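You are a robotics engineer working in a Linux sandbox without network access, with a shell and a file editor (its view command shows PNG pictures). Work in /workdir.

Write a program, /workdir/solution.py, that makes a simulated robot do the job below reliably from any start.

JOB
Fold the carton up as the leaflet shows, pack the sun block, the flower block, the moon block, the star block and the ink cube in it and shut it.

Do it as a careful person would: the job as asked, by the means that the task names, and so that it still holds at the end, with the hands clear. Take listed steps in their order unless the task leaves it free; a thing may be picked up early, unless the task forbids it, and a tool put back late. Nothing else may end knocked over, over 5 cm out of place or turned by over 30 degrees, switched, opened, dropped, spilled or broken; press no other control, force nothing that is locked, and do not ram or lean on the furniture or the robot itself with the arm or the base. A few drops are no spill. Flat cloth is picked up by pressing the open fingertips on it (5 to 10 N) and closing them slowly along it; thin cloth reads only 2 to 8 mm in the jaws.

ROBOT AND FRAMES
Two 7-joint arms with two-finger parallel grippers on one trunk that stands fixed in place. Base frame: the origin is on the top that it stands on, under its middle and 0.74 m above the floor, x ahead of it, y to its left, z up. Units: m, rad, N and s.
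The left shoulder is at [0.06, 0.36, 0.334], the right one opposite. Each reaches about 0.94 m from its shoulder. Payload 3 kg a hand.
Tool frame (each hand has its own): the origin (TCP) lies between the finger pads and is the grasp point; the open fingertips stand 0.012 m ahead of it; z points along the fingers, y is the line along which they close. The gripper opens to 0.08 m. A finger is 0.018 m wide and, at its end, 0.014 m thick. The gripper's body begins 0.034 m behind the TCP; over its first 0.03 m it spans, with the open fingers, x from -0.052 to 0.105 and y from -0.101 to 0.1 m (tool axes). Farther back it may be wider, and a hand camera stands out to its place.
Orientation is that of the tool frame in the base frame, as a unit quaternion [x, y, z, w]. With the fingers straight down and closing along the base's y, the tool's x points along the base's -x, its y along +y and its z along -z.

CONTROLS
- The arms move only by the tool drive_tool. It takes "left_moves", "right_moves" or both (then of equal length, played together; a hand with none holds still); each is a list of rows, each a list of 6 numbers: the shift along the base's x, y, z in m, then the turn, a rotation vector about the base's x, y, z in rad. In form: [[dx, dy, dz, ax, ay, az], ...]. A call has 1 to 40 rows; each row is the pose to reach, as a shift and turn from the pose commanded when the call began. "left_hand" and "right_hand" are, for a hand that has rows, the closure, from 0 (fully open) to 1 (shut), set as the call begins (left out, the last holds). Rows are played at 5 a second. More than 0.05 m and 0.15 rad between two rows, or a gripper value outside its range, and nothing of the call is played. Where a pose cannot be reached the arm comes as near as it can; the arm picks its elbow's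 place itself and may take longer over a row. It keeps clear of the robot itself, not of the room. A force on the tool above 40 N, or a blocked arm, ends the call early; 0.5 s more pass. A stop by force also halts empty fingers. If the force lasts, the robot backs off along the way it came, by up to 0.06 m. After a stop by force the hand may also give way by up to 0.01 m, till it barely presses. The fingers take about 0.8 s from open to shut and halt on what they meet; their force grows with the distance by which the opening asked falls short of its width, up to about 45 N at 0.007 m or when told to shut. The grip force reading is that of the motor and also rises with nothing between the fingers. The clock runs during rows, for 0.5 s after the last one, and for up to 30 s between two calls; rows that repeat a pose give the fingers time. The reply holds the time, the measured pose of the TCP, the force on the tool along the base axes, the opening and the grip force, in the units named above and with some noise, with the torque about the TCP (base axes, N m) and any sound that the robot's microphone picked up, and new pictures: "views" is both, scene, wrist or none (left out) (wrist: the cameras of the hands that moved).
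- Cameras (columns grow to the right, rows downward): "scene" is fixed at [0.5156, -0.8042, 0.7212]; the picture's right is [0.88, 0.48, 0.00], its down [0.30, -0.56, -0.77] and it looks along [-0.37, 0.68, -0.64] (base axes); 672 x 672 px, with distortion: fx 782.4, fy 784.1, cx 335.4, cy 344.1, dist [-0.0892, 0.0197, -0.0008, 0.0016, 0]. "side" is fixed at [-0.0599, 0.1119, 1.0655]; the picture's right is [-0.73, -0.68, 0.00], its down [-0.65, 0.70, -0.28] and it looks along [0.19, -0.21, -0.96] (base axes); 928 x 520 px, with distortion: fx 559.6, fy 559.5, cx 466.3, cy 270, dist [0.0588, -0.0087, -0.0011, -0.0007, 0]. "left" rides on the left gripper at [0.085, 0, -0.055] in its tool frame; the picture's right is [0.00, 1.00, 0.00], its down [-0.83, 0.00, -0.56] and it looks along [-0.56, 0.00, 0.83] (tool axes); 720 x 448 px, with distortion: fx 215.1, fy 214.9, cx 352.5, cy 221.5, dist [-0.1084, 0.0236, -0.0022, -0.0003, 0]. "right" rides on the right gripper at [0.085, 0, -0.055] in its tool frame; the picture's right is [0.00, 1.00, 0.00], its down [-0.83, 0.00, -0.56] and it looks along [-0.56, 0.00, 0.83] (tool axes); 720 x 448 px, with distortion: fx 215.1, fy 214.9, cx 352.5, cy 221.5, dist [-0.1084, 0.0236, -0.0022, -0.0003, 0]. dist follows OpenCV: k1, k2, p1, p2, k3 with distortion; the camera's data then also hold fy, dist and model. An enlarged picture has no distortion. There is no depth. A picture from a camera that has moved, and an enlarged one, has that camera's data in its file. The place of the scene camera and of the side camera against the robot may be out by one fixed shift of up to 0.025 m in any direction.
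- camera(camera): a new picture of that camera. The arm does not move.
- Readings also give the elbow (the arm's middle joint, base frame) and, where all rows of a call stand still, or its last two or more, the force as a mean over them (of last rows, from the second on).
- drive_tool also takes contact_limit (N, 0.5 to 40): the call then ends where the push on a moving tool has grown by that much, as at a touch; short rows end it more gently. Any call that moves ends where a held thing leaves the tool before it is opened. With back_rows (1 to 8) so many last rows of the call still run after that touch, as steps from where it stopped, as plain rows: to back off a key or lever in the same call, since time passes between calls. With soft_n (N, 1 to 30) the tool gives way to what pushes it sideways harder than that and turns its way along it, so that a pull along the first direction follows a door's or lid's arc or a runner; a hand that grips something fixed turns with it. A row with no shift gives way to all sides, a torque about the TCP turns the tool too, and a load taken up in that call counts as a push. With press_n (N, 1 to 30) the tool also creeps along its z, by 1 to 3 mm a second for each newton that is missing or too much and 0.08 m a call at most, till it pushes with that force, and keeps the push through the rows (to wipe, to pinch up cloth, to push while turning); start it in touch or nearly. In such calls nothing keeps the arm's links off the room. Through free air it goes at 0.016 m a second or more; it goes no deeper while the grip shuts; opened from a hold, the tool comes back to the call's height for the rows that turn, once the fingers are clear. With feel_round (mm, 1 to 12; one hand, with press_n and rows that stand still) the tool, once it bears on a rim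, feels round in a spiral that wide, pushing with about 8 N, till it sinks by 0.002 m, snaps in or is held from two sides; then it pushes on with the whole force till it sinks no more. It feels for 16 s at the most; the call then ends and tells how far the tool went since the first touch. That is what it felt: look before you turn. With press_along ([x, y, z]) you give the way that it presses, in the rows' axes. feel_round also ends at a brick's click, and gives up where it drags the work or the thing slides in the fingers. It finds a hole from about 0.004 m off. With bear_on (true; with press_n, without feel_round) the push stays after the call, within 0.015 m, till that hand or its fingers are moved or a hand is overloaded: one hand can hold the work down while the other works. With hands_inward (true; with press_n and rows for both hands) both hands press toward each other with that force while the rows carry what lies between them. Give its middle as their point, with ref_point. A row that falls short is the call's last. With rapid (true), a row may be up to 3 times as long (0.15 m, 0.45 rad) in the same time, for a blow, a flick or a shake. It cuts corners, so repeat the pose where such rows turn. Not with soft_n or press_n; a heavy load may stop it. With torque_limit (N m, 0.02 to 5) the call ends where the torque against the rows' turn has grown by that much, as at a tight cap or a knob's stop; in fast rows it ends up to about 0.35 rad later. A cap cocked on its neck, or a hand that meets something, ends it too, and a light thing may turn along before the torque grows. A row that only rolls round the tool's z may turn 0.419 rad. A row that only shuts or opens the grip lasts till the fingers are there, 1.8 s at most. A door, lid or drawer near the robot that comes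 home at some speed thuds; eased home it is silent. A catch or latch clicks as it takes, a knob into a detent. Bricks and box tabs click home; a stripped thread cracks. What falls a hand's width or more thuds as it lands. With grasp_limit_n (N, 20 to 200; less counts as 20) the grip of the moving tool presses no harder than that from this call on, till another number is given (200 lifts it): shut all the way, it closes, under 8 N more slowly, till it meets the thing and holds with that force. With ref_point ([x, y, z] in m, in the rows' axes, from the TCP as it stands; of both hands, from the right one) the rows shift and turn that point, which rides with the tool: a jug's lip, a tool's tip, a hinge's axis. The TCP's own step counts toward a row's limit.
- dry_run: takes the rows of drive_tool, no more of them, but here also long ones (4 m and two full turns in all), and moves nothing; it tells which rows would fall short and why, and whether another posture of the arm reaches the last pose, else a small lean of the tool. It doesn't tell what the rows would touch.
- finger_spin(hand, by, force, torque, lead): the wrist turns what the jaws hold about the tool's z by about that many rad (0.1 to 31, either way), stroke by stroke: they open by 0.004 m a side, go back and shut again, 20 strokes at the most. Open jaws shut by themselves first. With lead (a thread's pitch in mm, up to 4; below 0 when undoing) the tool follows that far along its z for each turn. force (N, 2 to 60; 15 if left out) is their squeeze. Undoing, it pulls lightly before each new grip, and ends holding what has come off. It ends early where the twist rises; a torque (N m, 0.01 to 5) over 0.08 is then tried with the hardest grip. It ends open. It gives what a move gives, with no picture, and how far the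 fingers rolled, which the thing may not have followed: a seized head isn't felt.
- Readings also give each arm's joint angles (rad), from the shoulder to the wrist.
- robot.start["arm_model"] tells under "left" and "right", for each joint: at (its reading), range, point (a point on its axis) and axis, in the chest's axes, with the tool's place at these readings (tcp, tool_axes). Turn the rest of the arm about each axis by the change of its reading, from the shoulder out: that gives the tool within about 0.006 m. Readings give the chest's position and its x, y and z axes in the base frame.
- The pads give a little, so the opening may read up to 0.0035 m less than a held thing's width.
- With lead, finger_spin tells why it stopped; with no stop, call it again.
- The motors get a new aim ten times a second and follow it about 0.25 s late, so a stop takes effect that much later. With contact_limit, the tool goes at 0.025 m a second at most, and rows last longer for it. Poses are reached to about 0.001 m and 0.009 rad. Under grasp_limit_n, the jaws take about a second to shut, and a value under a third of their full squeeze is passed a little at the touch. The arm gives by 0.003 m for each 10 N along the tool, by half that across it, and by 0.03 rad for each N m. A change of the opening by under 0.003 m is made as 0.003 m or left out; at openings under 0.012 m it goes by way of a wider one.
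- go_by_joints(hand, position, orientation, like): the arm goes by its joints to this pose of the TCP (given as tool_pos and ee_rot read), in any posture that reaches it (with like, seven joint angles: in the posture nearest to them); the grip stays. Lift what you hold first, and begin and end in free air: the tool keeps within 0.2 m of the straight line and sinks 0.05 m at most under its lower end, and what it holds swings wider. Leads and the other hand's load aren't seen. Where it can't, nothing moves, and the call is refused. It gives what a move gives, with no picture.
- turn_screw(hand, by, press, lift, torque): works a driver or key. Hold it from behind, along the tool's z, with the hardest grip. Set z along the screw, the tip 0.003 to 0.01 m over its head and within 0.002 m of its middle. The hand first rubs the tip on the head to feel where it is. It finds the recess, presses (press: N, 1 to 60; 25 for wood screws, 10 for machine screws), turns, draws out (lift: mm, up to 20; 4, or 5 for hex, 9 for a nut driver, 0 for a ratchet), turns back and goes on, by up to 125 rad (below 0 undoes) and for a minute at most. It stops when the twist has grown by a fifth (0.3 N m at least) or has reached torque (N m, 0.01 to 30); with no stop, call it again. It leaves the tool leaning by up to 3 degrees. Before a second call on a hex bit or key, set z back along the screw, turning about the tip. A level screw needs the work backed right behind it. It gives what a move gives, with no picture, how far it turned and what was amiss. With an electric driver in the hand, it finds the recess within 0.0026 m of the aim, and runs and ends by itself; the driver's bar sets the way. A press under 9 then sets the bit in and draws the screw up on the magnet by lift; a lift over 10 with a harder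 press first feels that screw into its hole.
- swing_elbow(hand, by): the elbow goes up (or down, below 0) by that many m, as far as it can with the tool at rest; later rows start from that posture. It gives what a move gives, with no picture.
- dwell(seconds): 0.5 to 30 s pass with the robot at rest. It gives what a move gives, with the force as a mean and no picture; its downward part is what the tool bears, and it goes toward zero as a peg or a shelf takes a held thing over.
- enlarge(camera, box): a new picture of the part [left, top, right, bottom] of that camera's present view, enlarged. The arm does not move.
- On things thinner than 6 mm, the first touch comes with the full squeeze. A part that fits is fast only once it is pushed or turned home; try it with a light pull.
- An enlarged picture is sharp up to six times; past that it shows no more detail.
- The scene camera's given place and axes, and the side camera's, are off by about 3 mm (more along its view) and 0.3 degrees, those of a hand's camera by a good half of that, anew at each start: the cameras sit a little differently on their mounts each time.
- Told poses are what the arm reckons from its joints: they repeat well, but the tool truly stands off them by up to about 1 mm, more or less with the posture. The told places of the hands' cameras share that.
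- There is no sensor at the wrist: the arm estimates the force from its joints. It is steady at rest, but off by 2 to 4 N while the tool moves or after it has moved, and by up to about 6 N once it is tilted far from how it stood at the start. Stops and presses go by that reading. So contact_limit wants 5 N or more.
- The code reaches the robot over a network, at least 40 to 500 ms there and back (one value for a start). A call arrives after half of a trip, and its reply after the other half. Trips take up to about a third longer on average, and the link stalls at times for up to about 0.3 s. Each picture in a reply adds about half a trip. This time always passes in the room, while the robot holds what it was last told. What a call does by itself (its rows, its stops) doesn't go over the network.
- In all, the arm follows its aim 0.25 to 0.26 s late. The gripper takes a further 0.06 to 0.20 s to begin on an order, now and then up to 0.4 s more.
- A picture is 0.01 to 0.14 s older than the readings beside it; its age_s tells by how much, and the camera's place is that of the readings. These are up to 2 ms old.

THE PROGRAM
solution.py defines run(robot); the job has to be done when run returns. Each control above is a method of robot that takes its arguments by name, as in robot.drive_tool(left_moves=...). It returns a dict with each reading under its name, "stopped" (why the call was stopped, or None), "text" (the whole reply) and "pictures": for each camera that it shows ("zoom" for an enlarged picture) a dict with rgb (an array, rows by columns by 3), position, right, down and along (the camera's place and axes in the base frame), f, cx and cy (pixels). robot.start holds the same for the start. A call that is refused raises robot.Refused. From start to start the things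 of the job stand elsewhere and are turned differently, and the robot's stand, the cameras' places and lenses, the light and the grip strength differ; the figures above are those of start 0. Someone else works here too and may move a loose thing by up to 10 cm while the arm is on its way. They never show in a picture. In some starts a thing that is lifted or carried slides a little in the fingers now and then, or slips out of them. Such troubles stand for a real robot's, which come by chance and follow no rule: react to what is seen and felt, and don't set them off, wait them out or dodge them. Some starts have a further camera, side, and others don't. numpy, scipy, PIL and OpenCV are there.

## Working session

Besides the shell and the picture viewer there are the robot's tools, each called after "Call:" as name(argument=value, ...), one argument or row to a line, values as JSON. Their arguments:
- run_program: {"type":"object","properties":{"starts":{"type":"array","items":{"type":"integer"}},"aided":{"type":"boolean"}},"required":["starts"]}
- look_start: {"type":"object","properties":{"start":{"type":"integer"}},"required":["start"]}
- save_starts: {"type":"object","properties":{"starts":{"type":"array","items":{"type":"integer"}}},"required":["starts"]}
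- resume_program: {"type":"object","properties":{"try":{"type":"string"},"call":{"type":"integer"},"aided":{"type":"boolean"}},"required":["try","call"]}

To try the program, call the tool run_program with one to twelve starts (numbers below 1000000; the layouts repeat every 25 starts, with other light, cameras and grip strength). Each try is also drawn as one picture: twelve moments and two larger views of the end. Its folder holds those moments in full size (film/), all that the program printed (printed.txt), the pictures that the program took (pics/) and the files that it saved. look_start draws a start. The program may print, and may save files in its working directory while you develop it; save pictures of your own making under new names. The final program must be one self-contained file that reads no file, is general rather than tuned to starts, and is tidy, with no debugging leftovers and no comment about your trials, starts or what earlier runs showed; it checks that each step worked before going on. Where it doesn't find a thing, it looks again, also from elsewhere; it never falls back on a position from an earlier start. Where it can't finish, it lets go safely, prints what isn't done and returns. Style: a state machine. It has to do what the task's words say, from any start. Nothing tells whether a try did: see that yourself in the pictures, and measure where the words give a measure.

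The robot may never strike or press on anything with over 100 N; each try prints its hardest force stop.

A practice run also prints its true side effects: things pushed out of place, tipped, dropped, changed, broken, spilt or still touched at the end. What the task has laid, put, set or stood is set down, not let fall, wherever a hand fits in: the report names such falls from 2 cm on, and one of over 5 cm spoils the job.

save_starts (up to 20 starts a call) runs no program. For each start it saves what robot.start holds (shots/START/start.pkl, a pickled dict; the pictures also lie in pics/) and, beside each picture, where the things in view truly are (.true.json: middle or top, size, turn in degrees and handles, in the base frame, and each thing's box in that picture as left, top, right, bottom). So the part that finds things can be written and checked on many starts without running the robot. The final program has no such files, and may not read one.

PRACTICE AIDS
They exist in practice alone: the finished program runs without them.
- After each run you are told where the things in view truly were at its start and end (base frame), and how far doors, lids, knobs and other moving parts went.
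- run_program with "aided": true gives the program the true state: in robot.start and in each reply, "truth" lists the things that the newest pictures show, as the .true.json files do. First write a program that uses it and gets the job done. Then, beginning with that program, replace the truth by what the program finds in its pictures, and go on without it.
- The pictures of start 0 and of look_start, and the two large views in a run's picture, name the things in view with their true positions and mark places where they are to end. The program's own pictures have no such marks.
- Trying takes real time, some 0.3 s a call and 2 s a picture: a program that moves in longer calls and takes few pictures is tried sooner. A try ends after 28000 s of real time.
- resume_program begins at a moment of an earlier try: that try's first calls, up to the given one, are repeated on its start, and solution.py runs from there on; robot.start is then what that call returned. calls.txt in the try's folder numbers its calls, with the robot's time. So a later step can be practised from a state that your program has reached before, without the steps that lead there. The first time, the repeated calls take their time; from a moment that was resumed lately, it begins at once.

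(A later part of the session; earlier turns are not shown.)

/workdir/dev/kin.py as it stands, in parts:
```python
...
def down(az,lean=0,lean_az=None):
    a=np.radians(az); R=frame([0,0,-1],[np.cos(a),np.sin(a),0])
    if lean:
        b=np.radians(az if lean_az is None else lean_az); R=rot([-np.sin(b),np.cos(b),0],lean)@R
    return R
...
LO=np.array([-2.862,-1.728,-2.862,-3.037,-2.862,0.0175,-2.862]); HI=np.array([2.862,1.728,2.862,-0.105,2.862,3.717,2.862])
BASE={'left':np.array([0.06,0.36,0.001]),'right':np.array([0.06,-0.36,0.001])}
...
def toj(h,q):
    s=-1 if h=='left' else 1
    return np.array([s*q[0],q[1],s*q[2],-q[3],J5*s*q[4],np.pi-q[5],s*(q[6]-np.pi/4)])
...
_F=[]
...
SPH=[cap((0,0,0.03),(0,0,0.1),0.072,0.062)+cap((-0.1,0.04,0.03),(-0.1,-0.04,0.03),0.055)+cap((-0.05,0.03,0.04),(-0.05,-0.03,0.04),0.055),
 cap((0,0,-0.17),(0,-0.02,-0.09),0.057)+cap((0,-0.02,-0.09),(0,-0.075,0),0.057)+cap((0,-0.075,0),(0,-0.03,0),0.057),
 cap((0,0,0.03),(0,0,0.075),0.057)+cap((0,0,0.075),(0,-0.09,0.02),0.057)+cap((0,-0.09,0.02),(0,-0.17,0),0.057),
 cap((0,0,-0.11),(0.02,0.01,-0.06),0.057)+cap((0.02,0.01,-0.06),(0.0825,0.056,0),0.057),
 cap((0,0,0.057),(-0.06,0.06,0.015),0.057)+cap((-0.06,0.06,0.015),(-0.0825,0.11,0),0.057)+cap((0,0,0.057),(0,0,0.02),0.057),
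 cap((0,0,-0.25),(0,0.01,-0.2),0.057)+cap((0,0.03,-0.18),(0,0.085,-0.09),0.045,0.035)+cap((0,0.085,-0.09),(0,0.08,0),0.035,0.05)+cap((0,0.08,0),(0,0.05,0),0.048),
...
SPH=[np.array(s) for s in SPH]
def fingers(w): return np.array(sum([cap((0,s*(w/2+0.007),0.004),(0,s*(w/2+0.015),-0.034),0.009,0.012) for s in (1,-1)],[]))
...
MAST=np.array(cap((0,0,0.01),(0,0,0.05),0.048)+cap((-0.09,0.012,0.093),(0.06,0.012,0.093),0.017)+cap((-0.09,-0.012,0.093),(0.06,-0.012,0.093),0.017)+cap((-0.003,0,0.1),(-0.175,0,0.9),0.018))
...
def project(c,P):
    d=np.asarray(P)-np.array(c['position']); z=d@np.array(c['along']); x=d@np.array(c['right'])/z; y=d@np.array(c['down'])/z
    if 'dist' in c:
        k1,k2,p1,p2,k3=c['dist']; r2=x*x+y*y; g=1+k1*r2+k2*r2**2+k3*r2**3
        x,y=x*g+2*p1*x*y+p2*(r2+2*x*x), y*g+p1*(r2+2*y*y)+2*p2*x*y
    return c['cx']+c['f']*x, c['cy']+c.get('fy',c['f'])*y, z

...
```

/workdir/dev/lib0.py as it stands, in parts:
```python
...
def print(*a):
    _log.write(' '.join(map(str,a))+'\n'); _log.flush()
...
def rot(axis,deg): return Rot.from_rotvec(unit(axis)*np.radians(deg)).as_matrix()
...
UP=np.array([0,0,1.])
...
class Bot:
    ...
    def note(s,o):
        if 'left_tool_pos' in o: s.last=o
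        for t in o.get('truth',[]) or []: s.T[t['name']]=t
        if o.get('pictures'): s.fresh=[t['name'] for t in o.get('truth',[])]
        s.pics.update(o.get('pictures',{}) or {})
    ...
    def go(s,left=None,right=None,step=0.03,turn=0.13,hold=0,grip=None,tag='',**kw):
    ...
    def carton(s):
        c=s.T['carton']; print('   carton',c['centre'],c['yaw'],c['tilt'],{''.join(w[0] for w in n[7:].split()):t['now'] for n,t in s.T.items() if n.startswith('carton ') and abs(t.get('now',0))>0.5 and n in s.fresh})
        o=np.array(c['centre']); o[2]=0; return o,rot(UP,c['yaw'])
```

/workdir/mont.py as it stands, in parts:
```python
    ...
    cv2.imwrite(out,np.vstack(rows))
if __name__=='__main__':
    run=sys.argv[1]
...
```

```bash
cd /workdir; cat > dev/aik.py <<'EOF'
from kin import *
from kin import _F,_T
def Rz(q):
    c,s=np.cos(q),np.sin(q); T=np.zeros(np.shape(q)+(4,4)); T[...,0,0]=c;T[...,1,1]=c;T[...,0,1]=-s;T[...,1,0]=s;T[...,2,2]=1;T[...,3,3]=1; return T
def inv(T):
    o=np.zeros_like(T); R=np.swapaxes(T[...,:3,:3],-1,-2); o[...,:3,:3]=R; o[...,:3,3]=-(R@T[...,:3,3,None])[...,0]; o[...,3,3]=1; return o
L24=np.hypot(0.316,0.0825); L46=np.hypot(0.384,0.0825); A0=np.arctan2(0.316,0.0825)+np.arctan2(0.384,0.0825)
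def aik(h,p,R,n=72):
    E=np.eye(4); E[:3,:3]=R; E[:3,3]=p-BASE[h]
    q7=np.linspace(LO[6],HI[6],n); T6=E@inv(_T)@inv(_F[6]@Rz(q7))
    S=np.array([0,0,0.333]); v=S-T6[:,:3,3]; d=np.linalg.norm(v,axis=1)
    c=(L24**2+L46**2-d*d)/(2*L24*L46); ok=np.abs(c)<1; q4=np.arccos(np.clip(c,-1,1))-A0
    s5=(inv(_F[2]@_F[3]@Rz(q4)@_F[4])@np.array([0,0,0,1.]))[:,:3]
    s6=np.einsum('nij,ni->nj',T6[:,:3,:3],v); r=np.hypot(s6[:,0],s6[:,1]); ph=np.arctan2(s6[:,0],s6[:,1])
    c=s5[:,2]/r; ok&=np.abs(c)<1; out=[]
    for sg in (1,-1):
        q6=(ph+sg*np.arccos(np.clip(c,-1,1))+1.3)%(2*np.pi)-1.3
        T5=T6@inv(_F[5]@Rz(q6)); s=np.einsum('nij,ni->nj',T5[:,:3,:3],v)
        q5=(np.arctan2(s5[:,1],s5[:,0])-np.arctan2(s[:,1],s[:,0])+np.pi)%(2*np.pi)-np.pi
        M=(T5@inv(_F[3]@Rz(q4)@_F[4]@Rz(q5)))[:,:3,:3]
        for s2 in (1,-1):
            q2=s2*np.arccos(np.clip(M[:,2,2],-1,1)); q1=np.arctan2(s2*M[:,1,2],s2*M[:,0,2]); q3=np.arctan2(s2*M[:,2,1],-s2*M[:,2,0])
            Q=np.c_[q1,q2,q3,q4,q5,q6,q7]; out.append(Q[ok&(Q>LO).all(1)&(Q<HI).all(1)])
    return np.vstack(out)
def fks(h,Q):
    T=np.tile(np.eye(4),(len(Q),1,1)); T[:,:3,3]=BASE[h]; out=[T]
    for i in range(7): T=T@_F[i]@Rz(Q[:,i]); out.append(T)
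    out.append(T@_T); return out
def sph(h,Q,w=0):
    F=fks(h,Q); P=[];r=[];L=[]
    for i,(T,S) in enumerate(zip(F+[F[8]],SPH+[fingers(w)])):
        P.append(np.einsum('nij,kj->nki',T[:,:3,:3],S[:,:3])+T[:,None,:3,3]); r.append(S[:,3]); L+=[i]*len(S)
    return np.concatenate(P,1).astype('f4'),np.concatenate(r).astype('f4'),np.array(L)
def dd(A,ra,B,rb):
    D=(A*A).sum(-1)[...,:,None]+(B*B).sum(-1)[...,None,:]-2*A@np.swapaxes(B,-1,-2)
    return (np.sqrt(np.maximum(D,0))-ra[:,None]-rb[None,:]).min((-1,-2))
def leaf(P,r,foot,y0=-0.5,y1=0.1):
    d=(foot-P[...,0])*0.866+P[...,2]*0.5; s=(P[...,0]-foot)*0.5+P[...,2]*0.866
    e=np.hypot(np.maximum(s-0.306,0),np.maximum(np.maximum(y0-P[...,1],P[...,1]-y1),0))
    return (np.where(e>0,np.hypot(np.maximum(d,0),e),d)-r).min(-1)
def post(h,p,R,w=0,foot=0.31,n=72,nat=True):
    Q=aik(h,p,R,n)
    if nat: Q=Q[(np.abs(Q[:,2])<1.75)&(np.abs(Q[:,4])<2.2)]
    if not len(Q): return None
    P,r,L=sph(h,Q,w); m=L>=2; o='left' if h=='right' else 'right'
    OB=np.array([[*BASE[o][:2],z] for z in (0.03,0.1,0.17,0.25,0.33)],'f4'); t=(L>=3)&(L<9)
    c=dict(mast=dd(P[:,m],r[m],MAST[:,:3].astype('f4'),MAST[:,3]),own=np.minimum(dd(P[:,L>=6],r[L>=6],P[:,L<=2],r[L<=2]),dd(P[:,L==5],r[L==5],P[:,L<=1],r[L<=1])),
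      wrist=dd(P[:,L>=8],r[L>=8],P[:,L==5],r[L==5])+0.02,leaf=leaf(P[:,m],r[m],foot)+0.01,table=(P[:,t,2]-r[t]).min(1)+0.01,lim=np.minimum(Q-LO,HI-Q).min(1)*0.2+0.01,obase=dd(P[:,m],r[m],OB,np.full(5,0.072)))
    s=np.min(list(c.values()),0); i=np.argsort(-s)
    return dict(s=s[i],Q=Q[i],P=P[i],r=r,L=L,c={k:v[i] for k,v in c.items()})
def why(a,i): return ' '.join(f'{k}={v[i]*1000:.0f}' for k,v in a['c'].items() if v[i]<0.035)
def pair2(Lp,Rp,foot=0.31,show=True,top=14):
    A=post('left',*Lp,foot=foot); B=post('right',*Rp,foot=foot)
    if A is None or B is None:
        if show: print('  none',A is None,B is None)
        return -1
    def sub(a):
        k=np.where(a['s']>=min(a['s'][0],0.02)-0.005)[0]; k=k[np.argsort(a['Q'][k,2])]; return k[np.unique(np.linspace(0,len(k)-1,top).astype(int))]
    ia,ib=sub(A),sub(B); ma=A['L']>=2; mb=B['L']>=1
    D=dd(A['P'][ia][:,None,ma],A['r'][ma],B['P'][ib][None,:,mb],B['r'][mb])
    sc=np.minimum(np.minimum(D,A['s'][ia,None]),B['s'][None,ib]); i,j=np.unravel_index((np.minimum(sc,0.04)-0.002*(np.abs(A['Q'][ia,2])[:,None]+np.abs(B['Q'][ib,2])[None])).argmax(),sc.shape)
    if show: print(f"  score {sc[i,j]*1000:.0f} arms={D[i,j]*1000:.0f} L[{why(A,ia[i])}] R[{why(B,ib[j])}]",np.round(toj('left',A['Q'][ia[i]]),2).tolist(),np.round(toj('right',B['Q'][ib[j]]),2).tolist())
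    return sc[i,j]
if __name__=='__main__':
    p=np.array([0.3,-0.1,0.03]); R=down(195,10); Q=aik('right',p,R); F=fks('right',Q)[8]; print(len(Q),np.abs(F[:,:3,3]-p).max(),np.abs(F[:,:3,:3]-R).max())
    import sys
    xs=np.arange(0.0,0.42,0.03)
    for h,az,lean,la in (('right',180,0,0),('right',270,0,0),('right',90,0,0),('right',0,0,0),('right',180,20,45),('right',270,20,270),('left',90,0,0),('left',270,0,0)):
        print(h,az,lean,la); print('      '+' '.join(f'{x*100:4.0f}' for x in xs))
        for y in np.arange(0.06,-0.37,-0.04):
            row=[]
            for x in xs:
                a=post(h,np.array([x,y,0.03]),down(az,lean,la),foot=1,n=48); row.append('   .' if a is None or a['s'][0]<0 else f"{min(a['s'][0],0.099)*1000:4.0f}")
            print(f'{y*100:5.0f} '+' '.join(row))
EOF
cd dev; time python3 aik.py; cd ..; python3 - <<'EOF'
import json,glob,numpy as np
for s in range(25):
    T={}
    for f in glob.glob(f'shots/{s}/pics/*.true.json'):
        d=json.load(open(f)); d=d if isinstance(d,list) else d.get('things',d.get('truth'))
        for t in d: T[t['name']]=t
    if 'box folding leaflet' not in T: continue
    l=T['box folding leaflet']; a=np.radians(l['yaw']); e=np.array([np.cos(a),np.sin(a)]); n=np.array([-e[1],e[0]]); c=np.array(l['centre'][:2])-0.0965*n
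    k=T['carton']; b=np.radians(k['yaw']); U=np.array([np.cos(b),np.sin(b)]); m=np.array(k['centre'][:2])-0.13*U
    print(s,np.round(c-0.21*e,3),np.round(c+0.21*e,3),'far edge mid',np.round(m,3),'gap',round(float((c-m)@n),3))
EOF
```

```text
0 [ 0.387 -0.019] [ 0.343 -0.437] far edge mid [ 0.262 -0.208] gap 0.105
2 [0.355 0.044] [ 0.399 -0.374] far edge mid [ 0.259 -0.151] gap 0.116
3 [0.397 0.031] [ 0.317 -0.382] far edge mid [ 0.272 -0.17 ] gap 0.085
4 [0.326 0.014] [ 0.326 -0.406] far edge mid [ 0.237 -0.221] gap 0.09
5 [0.41  0.157] [ 0.417 -0.263] far edge mid [ 0.291 -0.035] gap 0.122
6 [ 0.317 -0.041] [ 0.332 -0.461] far edge mid [ 0.266 -0.133] gap 0.054
7 [ 0.308 -0.044] [ 0.301 -0.464] far edge mid [ 0.231 -0.228] gap 0.074
8 [ 0.322 -0.008] [ 0.286 -0.427] far edge mid [ 0.259 -0.164] gap 0.05
9 [0.435 0.112] [ 0.369 -0.303] far edge mid [ 0.301 -0.182] gap 0.086
10 [0.375 0.075] [ 0.426 -0.342] far edge mid [ 0.291 -0.093] gap 0.103
11 [0.317 0.015] [ 0.383 -0.4  ] far edge mid [ 0.268 -0.187] gap 0.08
12 [0.382 0.143] [ 0.426 -0.275] far edge mid [ 0.319 -0.173] gap 0.096
13 [0.321 0.037] [ 0.314 -0.383] far edge mid [ 0.244 -0.166] gap 0.074
14 [0.426 0.126] [ 0.419 -0.294] far edge mid [ 0.334 -0.148] gap 0.088
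15 [0.431 0.149] [ 0.424 -0.271] far edge mid [ 0.289 -0.099] gap 0.137
16 [0.349 0.045] [ 0.305 -0.373] far edge mid [ 0.264 -0.136] gap 0.066
17 [ 0.315 -0.008] [ 0.402 -0.418] far edge mid [ 0.278 -0.203] gap 0.077
18 [ 0.345 -0.003] [ 0.301 -0.421] far edge mid [ 0.267 -0.208] gap 0.056
19 [0.414 0.121] [ 0.421 -0.299] far edge mid [ 0.308 -0.15 ] gap 0.111
20 [0.411 0.161] [ 0.426 -0.259] far edge mid [ 0.37  -0.059] gap 0.049
21 [0.381 0.041] [ 0.294 -0.369] far edge mid [ 0.278 -0.18 ] gap 0.055
22 [ 0.347 -0.018] [ 0.427 -0.431] far edge mid [ 0.294 -0.116] gap 0.071
23 [0.355 0.155] [ 0.377 -0.265] far edge mid [ 0.289 -0.135] gap 0.081Traceback (most recent call last):
  File "/workdir/dev/aik.py", line 65, in <module>
    p=np.array([0.3,-0.1,0.03]); R=down(195,10); Q=aik('right',p,R); F=fks('right',Q)[8]; print(len(Q),np.abs(F[:,:3,3]-p).max(),np.abs(F[:,:3,:3]-R).max())
                                                                                                       ~~~~~~~~~~~~~~~~~~~~~~~^^
    return umr_maximum(a, axis, None, out, keepdims, initial, where)
ValueError: zero-size array to reduction operation maximum which has no identity

real	0m0.475s
user	0m0.487s
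sys	0m0.070s
```

```bash
cd /workdir/dev; sed -i 's/q4=np.arccos(np.clip(c,-1,1))-A0/q4=np.arccos(np.clip(c,-1,1))+A0-2*np.pi/' aik.py; time python3 aik.py
```

```text
121 4.718447854656915e-16 7.771561172376096e-16
right 180 0 0
         0    3    6    9   12   15   18   21   24   27   30   33   36   39
    6    .    .    .    .    8   10   21   42   68   72   72   72   72   72
    2    .    .    .    .    .    .    .   27   57   72   72   72   72   72
   -2    .    .    .    .    .    .    .   27   57   72   72   72   72   72
   -6    .    .    .    .    8   10   21   42   68   72   72   72   72   72
  -10    .    .    .    .   19   49   56   61   59   68   72   72   72   72
  -14    .    3    7   15   35   60   70   62   59   59   65   71   72   72
  -18    4    5   11   14   26   38   46   56   57   56   58   63   71   72
  -22    .    .    .    .    .   11   24   41   54   58   60   58   67   72
  -26    .    .    .    .    .    .    .   21   41   58   64   64   62   72
  -30    .    .    .    .    .    .    .    .   25   48   68   68   57   68
  -34    .    .    .    .    .    .    .    .   10   39   63   72   59   65
right 270 0 0
         0    3    6    9   12   15   18   21   24   27   30   33   36   39
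    6    .    .    .    .    7    8   21   43   69   72   72   72   72   72
    2    .    .    .    .    .    .    .   29   59   72   72   72   72   72
   -2    .    .    .    .    .    .    .   29   59   72   72   72   72   72
   -6    .    .    .    .    7    8   21   43   69   72   72   72   72   72
  -10    6   10   16   22   40   47   55   60   60   68   72   72   72   72
  -14   37   39   47   50   54   62   70   72   70   57   66   72   72   72
  -18    2    4    8   12   25   37   47   60   70   72   60   65   72   72
  -22    .    .    .    .    .   14   25   41   55   72   72   59   70   72
  -26    .    .    .    .    .    .    .   23   42   59   72   65   62   72
  -30    .    .    .    .    .    .    .    .   26   49   69   72   58   68
  -34    .    .    .    .    .    .    .    .   12   42   61   72   58   65
right 90 0 0
         0    3    6    9   12   15   18   21   24   27   30   33   36   39
    6    .    .    .    .    7    8   21   43   69   72   72   72   72   72
    2    .    .    .    .    .    .    .   29   59   72   72   72   72   72
   -2    .    .    .    .    .    .    .   29   59   72   72   72   72   72
   -6    .    .    .    .    7    8   21   43   69   72   72   72   72   72
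  -10    .    .    .    .   22   47   55   59   59   72   72   72   72   72
  -14    .    2    5   14   35   61   69   72   70   56   65   72   72   72
  -18   29   26   21   25   29   38   46   59   72   72   59   64   72   72
  -22    .    .    .    .    .   13   24   40   54   71   72   58   71   72
  -26    .    .    .    .    .    .    .   22   41   58   72   68   63   72
  -30    .    .    .    .    .    .    .    2   26   50   68   72   58   72
  -34    .    .    .    .    .    .    .    .   12   42   62   72   58   70
right 0 0 0
         0    3    6    9   12   15   18   21   24   27   30   33   36   39
    6    .    .    .    .   14   33   58   72   72   72   72   72   72   72
    2    .    .    .    .    .   18   48   72   72   72   72   72   72   72
   -2    .    .    .    .    .   18   48   67   72   72   72   72   72   72
   -6    .    .    .    .   14   33   56   66   72   72   72   72   72   72
  -10    .    .    .    .   19   49   68   58   60   67   72   72   72   72
  -14    .    3    7   15   35   59   71   71   70   54   61   71   72   72
  -18    4    5   11   14   26   37   45   59   64   64   60   64   70   72
  -22    .    .    .    .    .   13   23   38   55   62   62   58   68   72
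  -26    .    .    .    .    .    .    .   22   40   57   63   67   61   72
  -30    .    .    .    .    .    .    .    .   29   47   67   71   55   72
  -34    .    .    .    .    .    .    .    .   22   44   62   72   57   70
right 180 20 45
         0    3    6    9   12   15   18   21   24   27   30   33   36   39
    6    .    .    .    4   26   29   43   48   48   48   48   48   48   48
    2    .    .    .    .    .    .   18   46   48   48   48   48   48   48
   -2    .    .    .    .    .    .   13   43   48   48   48   48   48   48
   -6    .    .    .    .    .    0   22   48   48   48   48   48   48   48
  -10    .    .    .    7   34   37   48   48   48   48   48   48   48   48
  -14    .    .    .   15   34   43   48   48   48   48   48   48   48   48
  -18   18   26   28   18   21   27   40   48   48   48   48   48   48   48
  -22    .    .    .    2   20   13   22   31   46   48   48   48   48   48
  -26    .    .    .    .    .   25   21   20   32   43   48   48   48   48
  -30    .    .    .    .    .    .    7   19   21   33   48   48   48   48
  -34    .    .    .    .    .    .    .    4   21   26   43   48   48   48
right 270 20 270
         0    3    6    9   12   15   18   21   24   27   30   33   36   39
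    6    .    .    .    .    .    .    5   32   41   41   41   41   41   41
    2    .    .    .    .    .    .    .   29   41   41   41   41   41   41
   -2    .    .    .    .    .    .    8   34   41   41   41   41   41   41
   -6    .    .    .    .    .    .   37   41   41   41   41   41   41   41
  -10    .    .    .    .    .    .    .   41   41   41   41   41   41   41
  -14    .    .    .    .    .    .    .    .   41   41   41   41   41   41
  -18    .    .    .    .    .    .    .    .   35   41   41   41   41   41
  -22    .    .    .    .    .    .    .    .   28   41   41   41   41   41
  -26    .    .    .    .    .    .    .    .   24   41   41   41   41   41
  -30    .    .    .    .    .    .    .    .   18   41   41   41   41   41
  -34    .    .    .    .    .    .    .    .   10   40   41   41   41   41
left 90 0 0
         0    3    6    9   12   15   18   21   24   27   30   33   36   39
    6    .    .    .    .    7    8   21   43   69   72   72   72   72   72
    2    .    .    .    .    .    .    .   29   59   72   72   72   72   72
   -2    .    .    .    .    .    .    .   29   59   72   72   72   72   72
   -6    .    .    .    .    7    8   21   43   69   72   72   72   72   72
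  -10    .    .    .    .   22   47   55   71   72   72   72   72   72   72
  -14    .    2    5   14   35   61   72   72   72   72   72   72   72   72
  -18   31   36   44   50   63   72   72   72   72   72   72   72   72   72
  -22   27   16   13   16   27   44   49   60   72   72   72   72   72   72
  -26    .    .    .    .    .    4   11   25   45   67   72   72   72   72
  -30    .    .    .    .    .    .    .    .   20   47   72   72   72   72
  -34    .    .    .    .    .    .    .    .    6   35   65   72   72   72
left 270 0 0
         0    3    6    9   12   15   18   21   24   27   30   33   36   39
    6    .    .    .    .    7    8   21   43   69   72   72   72   72   72
    2    .    .    .    .    .    .    .   29   59   72   72   72   72   72
   -2    .    .    .    .    .    .    .   29   59   72   72   72   72   72
   -6    .    .    .    .    7    8   21   43   69   72   72   72   72   72
  -10    .   10   16   22   40   47   55   71   72   72   72   72   72   72
  -14   11   34   42   45   54   69   72   72   72   72   72   72   72   72
  -18   19    7    2    7   19   38   60   72   72   72   72   72   72   72
  -22    .    .    .    .    .   13   39   60   72   72   72   72   72   72
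  -26    .    .    .    .    .    .   11   25   45   67   72   72   72   72
  -30    .    .    .    .    .    .    .    .   20   47   72   72   72   72
  -34    .    .    .    .    .    .    .    .    6   35   65   72   72   72
real	0m4.167s
user	0m3.972s
sys	0m0.210s
```

```bash
cd /workdir; cat > top.py <<'EOF'
import sys,pickle,numpy as np,cv2
sys.path.insert(0,'dev')
from kin import project
def top(c,z=0,x=(-0.3,0.9),y=(-0.75,0.6),res=0.0025):
    X,Y=np.meshgrid(np.arange(x[0],x[1],res),np.arange(y[1],y[0],-res))
    P=np.stack([X,Y,X*0+z],-1); u,v,d=project(c,P)
    D=P-np.array(c['position']); bad=(d<0.01)|(np.hypot(D@np.array(c['right']),D@np.array(c['down']))>2.2*d); u[bad]=-9
    im=cv2.remap(c['rgb'][...,::-1].copy(),u.astype('f4'),v.astype('f4'),1); im=(255*(im/255.)**0.75).astype('u1')
    for a in np.arange(np.ceil(x[0]*10),x[1]*10): i=int((a/10-x[0])/res); im[::4,i]=(0,255,255); cv2.putText(im,f'{a:.0f}',(i,12),0,0.4,(0,255,255))
    for a in np.arange(np.ceil(y[0]*10),y[1]*10): i=int((y[1]-a/10)/res)-1; im[i,::4]=(0,255,255); cv2.putText(im,f'{a:.0f}',(0,i),0,0.4,(0,255,255))
    return im
if __name__=='__main__':
    ims=[]
    for a in sys.argv[1:]:
        s,cam=a.split(':'); d=pickle.load(open(f'shots/{s}/start.pkl','rb')); im=top(d['pictures'][cam]); cv2.putText(im,a,(20,40),0,0.7,(0,0,255),2); ims.append(im)
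    while len(ims)%4: ims.append(ims[0]*0)
    cv2.imwrite('v/m.png',np.vstack([np.hstack(ims[i:i+4]) for i in range(0,len(ims),4)]))
EOF
python3 top.py 1:scene 1:side 24:scene 24:side 0:side 8:side 20:side 15:side
```

```text
(no output)
```

View /workdir/v/m.png

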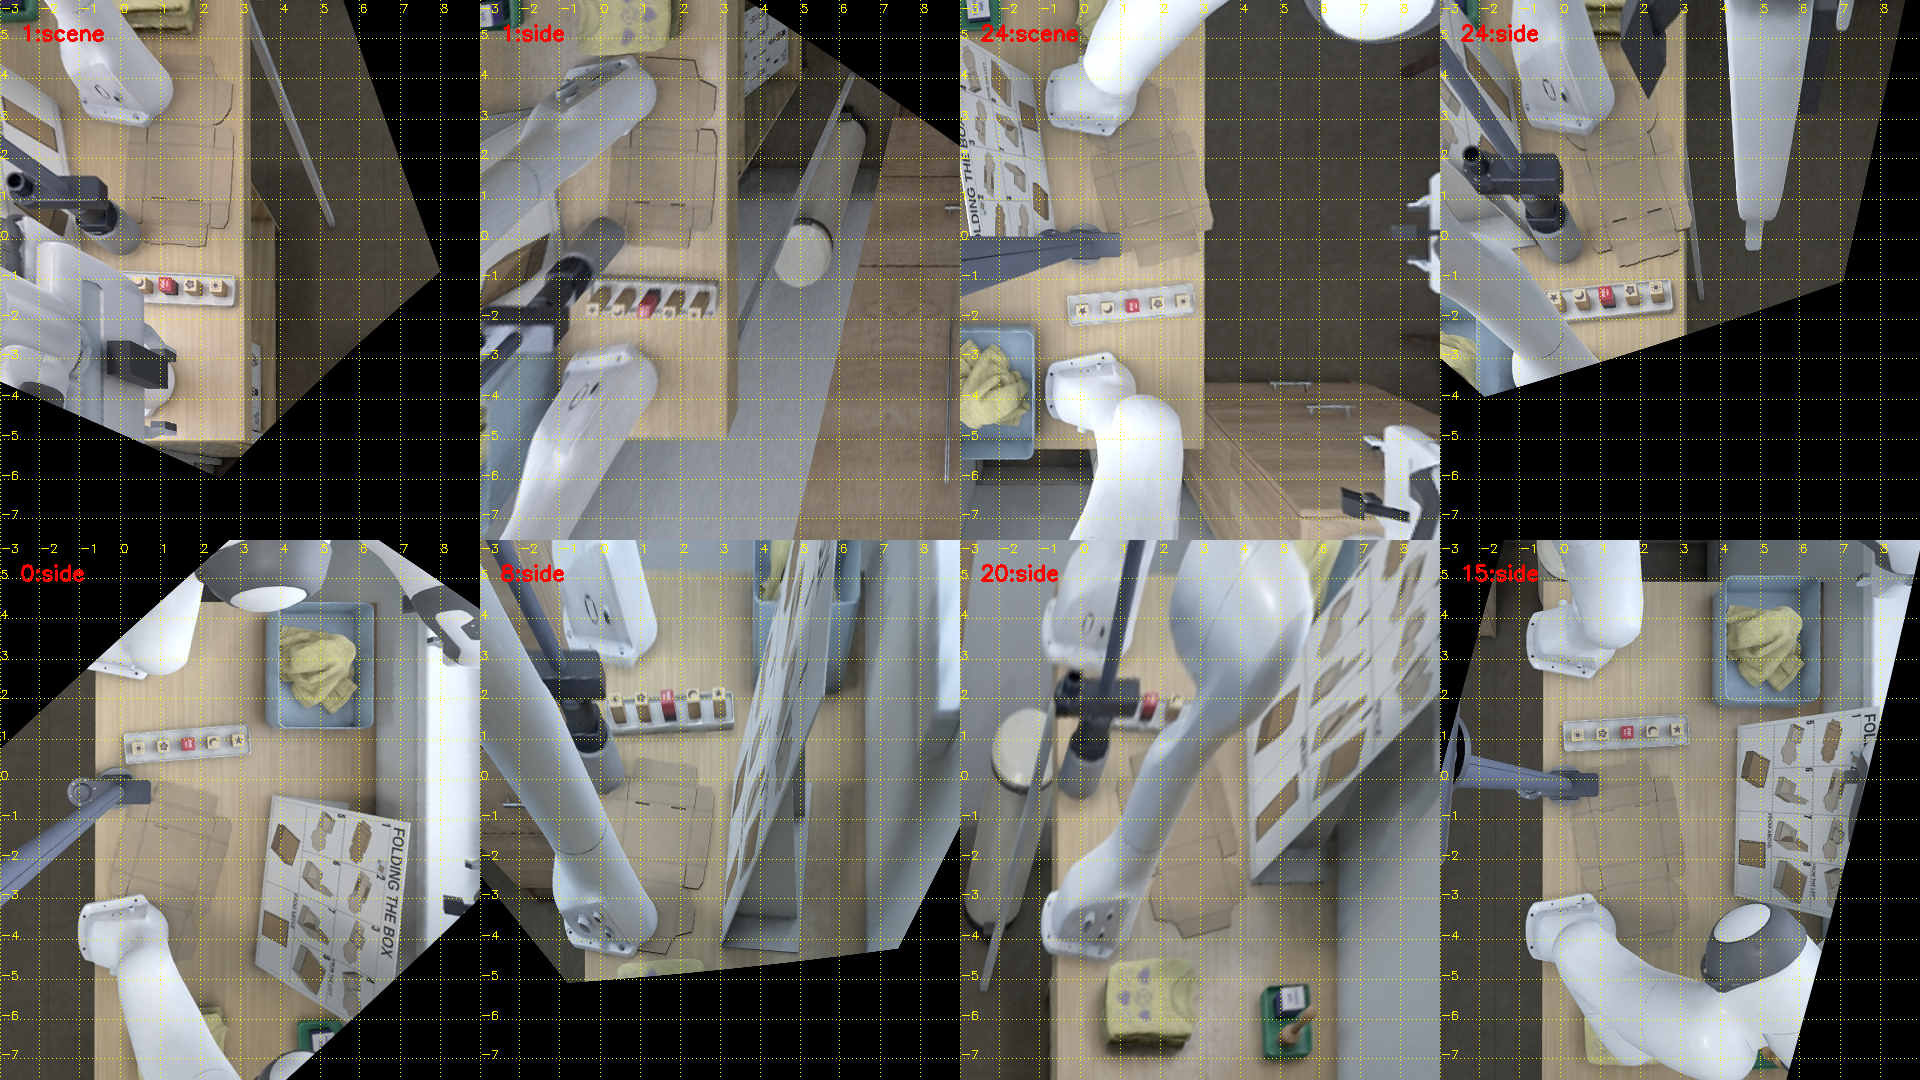

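```bash
cd /workdir; cat >> dev/lib0.py <<'EOF'
TIP=0.0125
class Box:
    def __init__(s,x,y,yaw): s.o=np.array([x,y,0.]); s.yaw=yaw; s.C=rot(UP,yaw)
    def W(s,u,v,z): return s.o+s.C@np.array([u,v,z])*0.001
    def pose(s,uvz,az,pt=(0,0),lean=0,lean_az=None):
        "tool point pt (x,y in mm at the fingertips) at uvz; azimuths in the carton frame"
        R=down(s.yaw+az,lean,None if lean_az is None else s.yaw+lean_az)
        return (s.W(*uvz)-R@np.array([pt[0]*0.001,pt[1]*0.001,TIP]),R)
EOF
cat > dev/e8.py <<'EOF'
def run(robot):
    b=Bot(robot)
    B=Box(0.2443,-0.093,-165)
    def rep(): b.note(robot.enlarge(camera='left',box=[60,40,660,413])); b.carton()
    # left: near side (u>0), camera to -v (az 270); tool y = z cross x
    def P(s,u,z,lean=4,w=80):
        az=270 if s>0 else 90
        return B.pose((s*u,-s*35,z),az,(0,-w/2),lean,0 if s>0 else 180)
    print(P(1,130,0),P(-1,130,0))
    b.go(left=[P(1,136,200)],right=[(np.array([0.5,-0.05,0.38]),down(200)),P(-1,136,300)],grip={'left':0,'right':0})
    def both(seq,**kw): return b.go(left=[P(1,*a) for a in seq],right=[P(-1,*a) for a in seq],hold=1,**kw)
    both([(136,10)])
    both([(136,1.5),(132,1.5),(130,1.5),(128,1.5)],step=0.003,tag='edge')
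    both([(128,6)],step=0.003,tag='lifted'); rep()
    B=Box(0.22,-0.13,180)
    both([(128,6)],step=0.01,turn=0.05,tag='carried'); rep()
    both([(128,15)],step=0.003,tag='lifted'); rep()
    for u in (125,123,121,119):
        both([(u,15)],step=0.001,tag=f'sq {u}'); rep()
    both([(126,15),(134,15),(134,1.5)],step=0.002,tag=f'rel'); rep()
    b.cam('scene')
EOF
cat dev/lib0.py dev/e8.py > solution.py; python3 -c "
exec(open('dev/lib0.py').read().replace(\"open('log.txt','w')\",'__import__(\"sys\").stdout'))
B=Box(0.22,-0.13,180); print(B.pose((130,0,0),270,(0,-40),4,0)); print(B.pose((-130,0,0),90,(0,-40),4,180))"
```

```text
(array([ 0.129 , -0.13  ,  0.0153]), array([[ 0.    ,  0.9976,  0.0698],
       [ 1.    , -0.    , -0.    ],
       [ 0.    ,  0.0698, -0.9976]]))
(array([ 0.311 , -0.13  ,  0.0153]), array([[-0.    , -0.9976, -0.0698],
       [-1.    ,  0.    ,  0.    ],
       [-0.    ,  0.0698, -0.9976]]))
```

Call:
run_program(
  starts=[20],
  aided=true,
)

```text
start 20: the program ran to its end; ended at 29 s after 20 calls; force stops 0; side effects: gift box left side is still touched; gift box left back ear is still touched; picture: runs/019_start20/film.png
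truly, at the start (base frame, m): carton middle [0.244, -0.093, 0.002], turned -165.0 degrees; sun block middle [0.041, 0.163, 0.014], turned -95.0 degrees; carton inside top [0.245, -0.095, 0.003], turned -165.0 degrees; flower block middle [0.102, 0.158, 0.014], turned -95.0 degrees; moon block middle [0.223, 0.149, 0.014], turned -95.0 degrees; star block middle [0.284, 0.144, 0.014], turned -95.0 degrees; ink cube middle [0.162, 0.153, 0.014], turned -95.0 degrees; box folding leaflet middle [0.515, -0.046, 0.133], turned -88.0 degrees; yellow t-shirt middle [0.481, 0.35, 0.036], its own corners (two of the hem, then the upper outer ends) [[0.402, 0.345, 0.005], [0.474, 0.353, 0.005], [0.53, 0.251, 0.005], [0.426, 0.426, 0.005]], the middle of its top edge [0.565, 0.327, 0.009], 20% lying open; blue basket middle [0.478, 0.34, 0.04], turned -90.0 degrees; carton left side middle [0.347, -0.066, 0.002], turned to -0.0 degrees (shut 90.0, open 0.0); carton left front ear middle [0.322, 0.028, 0.002], turned to -0.0 degrees (shut 90.0, open 0.0); carton left back ear middle [0.371, -0.159, 0.002], turned to 0.0 degrees (shut 90.0, open 0.0); order tray middle [0.162, 0.153, 0.005], turned -5.0 degrees
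truly, at the end (base frame, m): carton middle [0.247, -0.11, 0.002], turned -173.0 degrees; carton inside top [0.247, -0.111, 0.003], turned -173.0 degrees; flower block middle [0.102, 0.158, 0.014], turned -95.0 degrees; moon block middle [0.223, 0.149, 0.014], turned -95.0 degrees; star block middle [0.284, 0.144, 0.014], turned -95.0 degrees; ink cube middle [0.162, 0.153, 0.014], turned -95.0 degrees; carton right side middle [0.142, -0.122, 0.002], turned to 0.0 degrees (shut 90.0, open 0.0); carton left back ear middle [0.364, -0.192, 0.002], turned to 0.0 degrees (shut 90.0, open 0.0); carton back wall middle [0.259, -0.205, 0.002], turned to 0.0 degrees (shut 90.0, open 0.0); carton right front ear middle [0.13, -0.026, 0.002], turned to 0.0 degrees (shut 90.0, open 0.0); carton left side middle [0.353, -0.097, 0.002], turned to -0.0 degrees (shut 90.0, open 0.0); carton right back ear middle [0.154, -0.217, 0.002], turned to 0.1 degrees (shut 90.0, open 0.0); carton left lid wing middle [0.365, -0.287, 0.002], turned to 0.0 degrees (shut 90.0, open 0.0); carton front wall middle [0.236, -0.014, 0.002], turned to 0.0 degrees (shut 90.0, open 0.0); carton lid middle [0.27, -0.295, 0.002], turned to 0.0 degrees (shut 90.0, open 0.0); carton wall top middle [0.232, 0.014, 0.002], turned to 0.0 degrees (shut 90.0, open 0.0)
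truly, parts that move: carton left side turns from 90 (shut) to 0 (open) degrees: -0 at the start, -0 to -0 on the way, -0 at the end; carton left front ear turns from 90 (shut) to 0 (open) degrees: -0 at the start, -0 to 0.1 on the way, 0.1 at the end; carton left back ear turns from 90 (shut) to 0 (open) degrees: 0 at the start, 0 to 0 on the way, 0 at the end; carton right side turns from 90 (shut) to 0 (open) degrees: -0 at the start, -0 to -0 on the way, 0 at the end; carton right front ear turns from 90 (shut) to 0 (open) degrees: -0 at the start, -0 to -0 on the way, 0 at the end; carton front wall turns from 90 (shut) to 0 (open) degrees: -0 at the start, -0 to -0 on the way, 0 at the end; carton right back ear turns from 90 (shut) to 0 (open) degrees: 0 at the start, 0 to 0.1 on the way, 0.1 at the end; carton wall top turns from 90 (shut) to 0 (open) degrees: -0 at the start, -0 to -0 on the way, 0 at the end
```

```bash
cd /workdir; cat $(ls -td runs/*|head -1)/log.txt | cut -c1-220
```

```text
(array([ 0.1474, -0.0827,  0.0153]), array([[-0.2588,  0.9636,  0.0674],
       [ 0.9659,  0.2582,  0.0181],
       [ 0.    ,  0.0698, -0.9976]])) (array([ 0.3412, -0.1033,  0.0153]), array([[ 0.2588, -0.9636, -0.0674],
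       [-0.9659, -0.2582, -0.0181],
       [ 0.    ,  0.0698, -0.9976]]))
[] #2 t=6.8 
   l p=[ 0.1417 -0.0839  0.2149] err=[ 0.1  0.4 -0.4] 0.1deg F=[0.0, -1.0, -1.8] op=0.0801 g=0.0 q=[ 0.52 -0.16  0.89  2.52  0.08  0.73  0.04]
   r p=[ 0.3468 -0.1024  0.3154] err=[-0.2 -0.7  0.1] 0.5deg F=[0.1, 0.8, 0.7] op=0.0801 g=0.1 q=[ 0.68 -0.44  0.04  2.56  0.05  1.09 -1.14]
[] #3 t=10.4 
   l p=[ 0.1417 -0.0845  0.0252] err=[ 0.1 -0.2 -0.1] 0.2deg F=[0.2, -0.3, -0.1] op=0.0801 g=0.1 q=[ 1.16  0.43  0.17  2.48 -0.53  0.27  0.51]
   r p=[ 0.3465 -0.1022  0.0251] err=[-0.5 -0.5 -0.2] 0.4deg F=[0.0, -0.6, 1.3] op=0.0801 g=0.1 q=[ 0.7   0.32  0.04  2.69  0.07  0.19 -1.17]
[edge] #4 t=13.5 
   l p=[ 0.148  -0.0829  0.0167] err=[-1.3 -0.7 -0.1] 0.4deg F=[-3.5, -0.7, 0.1] op=0.0801 g=0.1 q=[ 1.35  0.44 -0.    2.5  -0.3   0.22  0.33]
   r p=[ 0.34   -0.1034  0.017 ] err=[0.7 0.4 0.2] 0.2deg F=[3.1, 0.9, 1.7] op=0.0801 g=0.1 q=[ 0.53  0.35  0.15  2.7  -0.14  0.16 -1.01]
[lifted] #5 t=14.7 
   l p=[ 0.1498 -0.0827  0.0213] err=[ 0.5 -0.5  0. ] 0.2deg F=[0.2, 0.7, 0.2] op=0.0801 g=0.0 q=[ 1.35  0.43 -0.    2.5  -0.3   0.23  0.33]
   r p=[ 0.339  -0.1042  0.0209] err=[-0.3 -0.4 -0.4] 0.1deg F=[0.8, -0.1, 0.5] op=0.0801 g=0.1 q=[ 0.52  0.34  0.16  2.7  -0.14  0.17 -1.02]
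   carton [0.247, -0.11, 0.002] -173.0 0 {}
[carried] #7 t=17.1 
   l p=[ 0.131  -0.0948  0.0207] err=[-0.   0.2 -0.6] 0.3deg F=[1.3, 0.8, 0.4] op=0.0801 g=0.1 q=[ 1.34  0.44  0.04  2.48 -0.38  0.23  0.18]
   r p=[ 0.3091 -0.1649  0.0213] err=[0.1 0.1 0. ] 0.3deg F=[1.4, 0.3, -0.1] op=0.0801 g=0.2 q=[ 0.46  0.27  0.15  2.89 -0.05  0.04 -0.9 ]
   carton [0.247, -0.11, 0.002] -173.0 0 {}
[lifted] #9 t=18.8 
   l p=[ 0.1311 -0.0952  0.0303] err=[ 0.1 -0.2  0. ] 0.3deg F=[-0.6, -0.4, -0.4] op=0.0801 g=0.1 q=[ 1.33  0.41  0.05  2.48 -0.37  0.25  0.17]
   r p=[ 0.3088 -0.165   0.0306] err=[-0.2  0.   0.3] 0.2deg F=[1.1, 0.1, 0.8] op=0.0801 g=0.0 q=[ 0.44  0.22  0.19  2.9  -0.04  0.08 -0.91]
   carton [0.247, -0.11, 0.002] -173.0 0 {}
[sq 125] #11 t=20.4 
   l p=[ 0.1337 -0.095   0.03  ] err=[-0.3  0.  -0.3] 0.3deg F=[-0.6, 0.1, 0.2] op=0.0801 g=0.1 q=[ 1.32  0.41  0.05  2.48 -0.37  0.25  0.16]
   r p=[ 0.3062 -0.165   0.0304] err=[0.2 0.  0.1] 0.2deg F=[1.2, 0.2, 0.9] op=0.0801 g=0.0 q=[ 0.44  0.22  0.19  2.91 -0.04  0.07 -0.91]
   carton [0.247, -0.11, 0.002] -173.0 0 {}
[sq 123] #13 t=21.8 
   l p=[ 0.1363 -0.0949  0.0302] err=[ 0.3  0.1 -0.1] 0.3deg F=[0.0, -0.2, 0.1] op=0.0801 g=0.0 q=[ 1.32  0.42  0.05  2.48 -0.37  0.25  0.16]
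   r p=[ 0.3042 -0.1649  0.0301] err=[ 0.2  0.1 -0.2] 0.2deg F=[0.9, 0.3, 0.9] op=0.0801 g=0.0 q=[ 0.44  0.22  0.19  2.91 -0.04  0.07 -0.9 ]
   carton [0.247, -0.11, 0.002] -173.0 0 {}
[sq 121] #15 t=23.2 
   l p=[ 0.1371 -0.0947  0.0304] err=[-0.9  0.3  0.1] 0.3deg F=[-0.2, -0.7, -0.4] op=0.0801 g=0.0 q=[ 1.32  0.41  0.05  2.48 -0.37  0.25  0.15]
   r p=[ 0.302  -0.1649  0.03  ] err=[ 0.   0.1 -0.3] 0.2deg F=[0.5, -0.5, 0.9] op=0.0801 g=0.0 q=[ 0.44  0.22  0.19  2.92 -0.04  0.06 -0.9 ]
   carton [0.247, -0.11, 0.002] -173.0 0 {}
[sq 119] #17 t=24.6 
   l p=[ 0.1392 -0.0955  0.03  ] err=[-0.8 -0.5 -0.3] 0.3deg F=[-0.8, 0.3, -1.1] op=0.0801 g=0.0 q=[ 1.31  0.42  0.05  2.48 -0.37  0.25  0.15]
   r p=[ 0.3    -0.1648  0.03  ] err=[ 0.   0.2 -0.3] 0.2deg F=[0.4, -0.4, 0.9] op=0.0801 g=0.1 q=[ 0.45  0.22  0.19  2.92 -0.04  0.06 -0.9 ]
   carton [0.247, -0.11, 0.002] -173.0 0 {}
[rel] #19 t=28.6 
   l p=[ 0.1238 -0.095   0.0173] err=[-1.2  0.   0.5] 0.3deg F=[-0.6, -0.3, 0.8] op=0.0801 g=0.0 q=[ 1.36  0.45  0.04  2.47 -0.39  0.22  0.2 ]
   r p=[ 0.3152 -0.1656  0.0186] err=[ 0.2 -0.6  1.8] 0.5deg F=[-0.6, -1.2, 5.0] op=0.0799 g=0.0 q=[ 0.45  0.28  0.14  2.88 -0.15  0.04 -0.84]
   carton [0.247, -0.11, 0.002] -173.0 0 {}
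```

View /workdir/runs/019_start20/film.png

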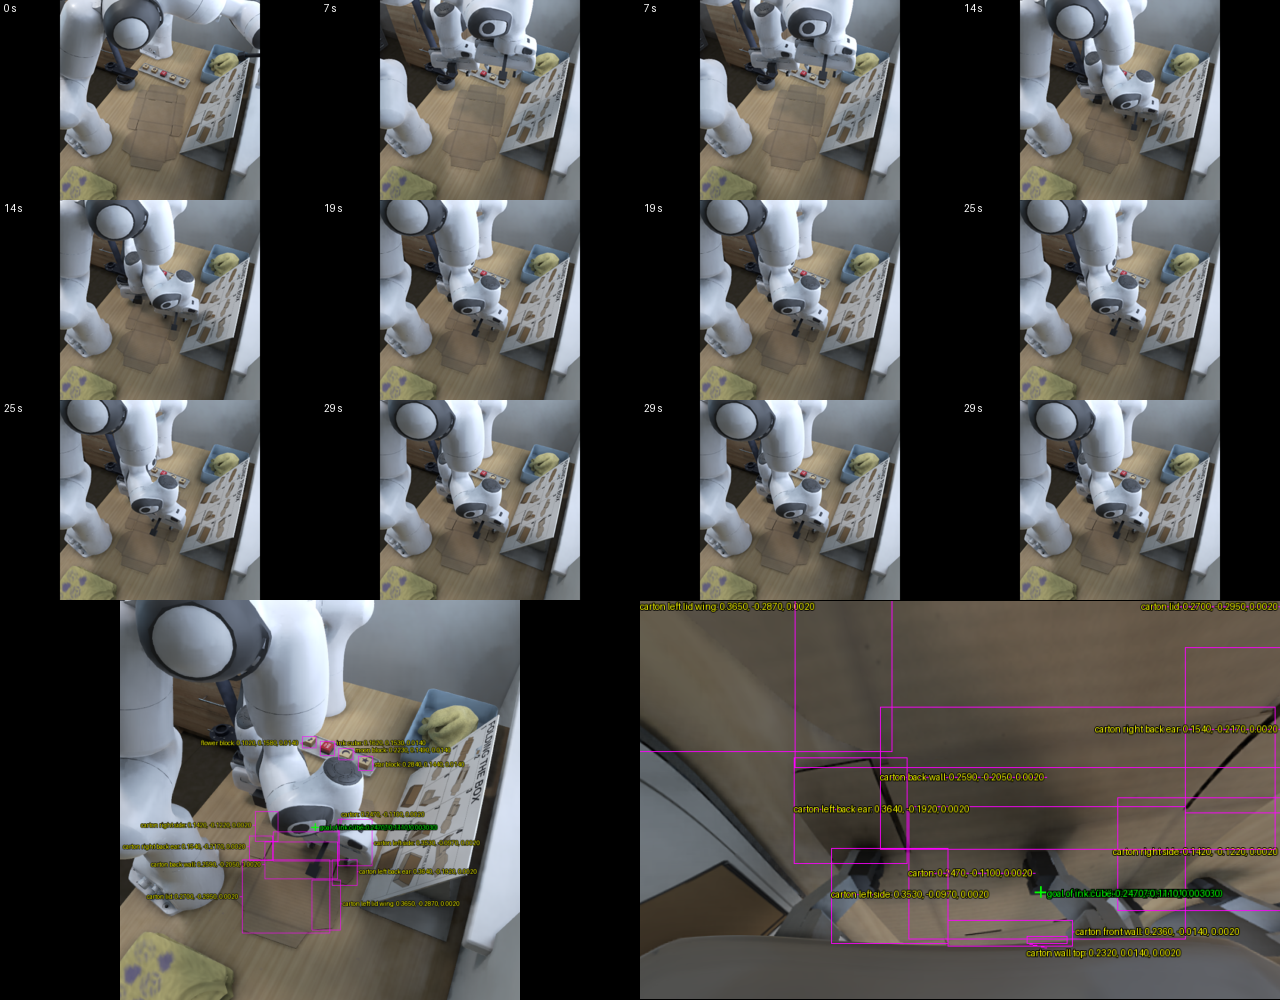

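```bash
cd /workdir; cat > dev/e9.py <<'EOF'
def run(robot):
    b=Bot(robot)
    def rep(): b.note(robot.enlarge(camera='left',box=[60,40,660,413])); b.carton()
    b.go(left=(np.array([0.4,0.2,0.4]),down(150)),right=(np.array([0.5,-0.35,0.42]),down(180)))
    p=np.array([0.16,-0.15,0.03]); R=down(90)
    b.go(left=[(p+[0,0,0.2],R),(p,R)]); rep()
    def at(d,z,az=90,lean=0): return (np.array([p[0]+d[0],p[1]+d[1],z]),down(az,lean))
    for z,st in ((0.009,0.004),(0.013,0.004),(0.009,0.02),(0.009,0.001)):
        b.go(left=[at((0,0),0.018),at((0,0),z)],step=0.002,hold=1,tag=f'press {z} {st}')
        b.go(left=at((0.03,0),z),step=st,tag='+x'); rep()
        b.go(left=at((0,0),z),step=st,tag='-x'); rep()
    z=0.009
    b.go(left=at((0,0),z,110),turn=0.04,tag='twist'); rep()
    b.go(left=at((0,0),z,90),turn=0.04,tag='twist'); rep()
    b.go(left=[at((0,0),0.03),at((0,0),0.03,90,25)])
    b.go(left=[at((0,0),0.02,90,25),at((0,0),0.012,90,25)],step=0.002,hold=1,tag='lean')
    b.go(left=at((0.03,0),0.012,90,25),step=0.004,tag='+x'); rep()
    b.go(left=at((0,0),0.012,90,25),step=0.004,tag='-x'); rep()
    b.go(left=at((0,0),0.06))
EOF
cat dev/lib0.py dev/e9.py > solution.py
```

```text
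(no output)
```

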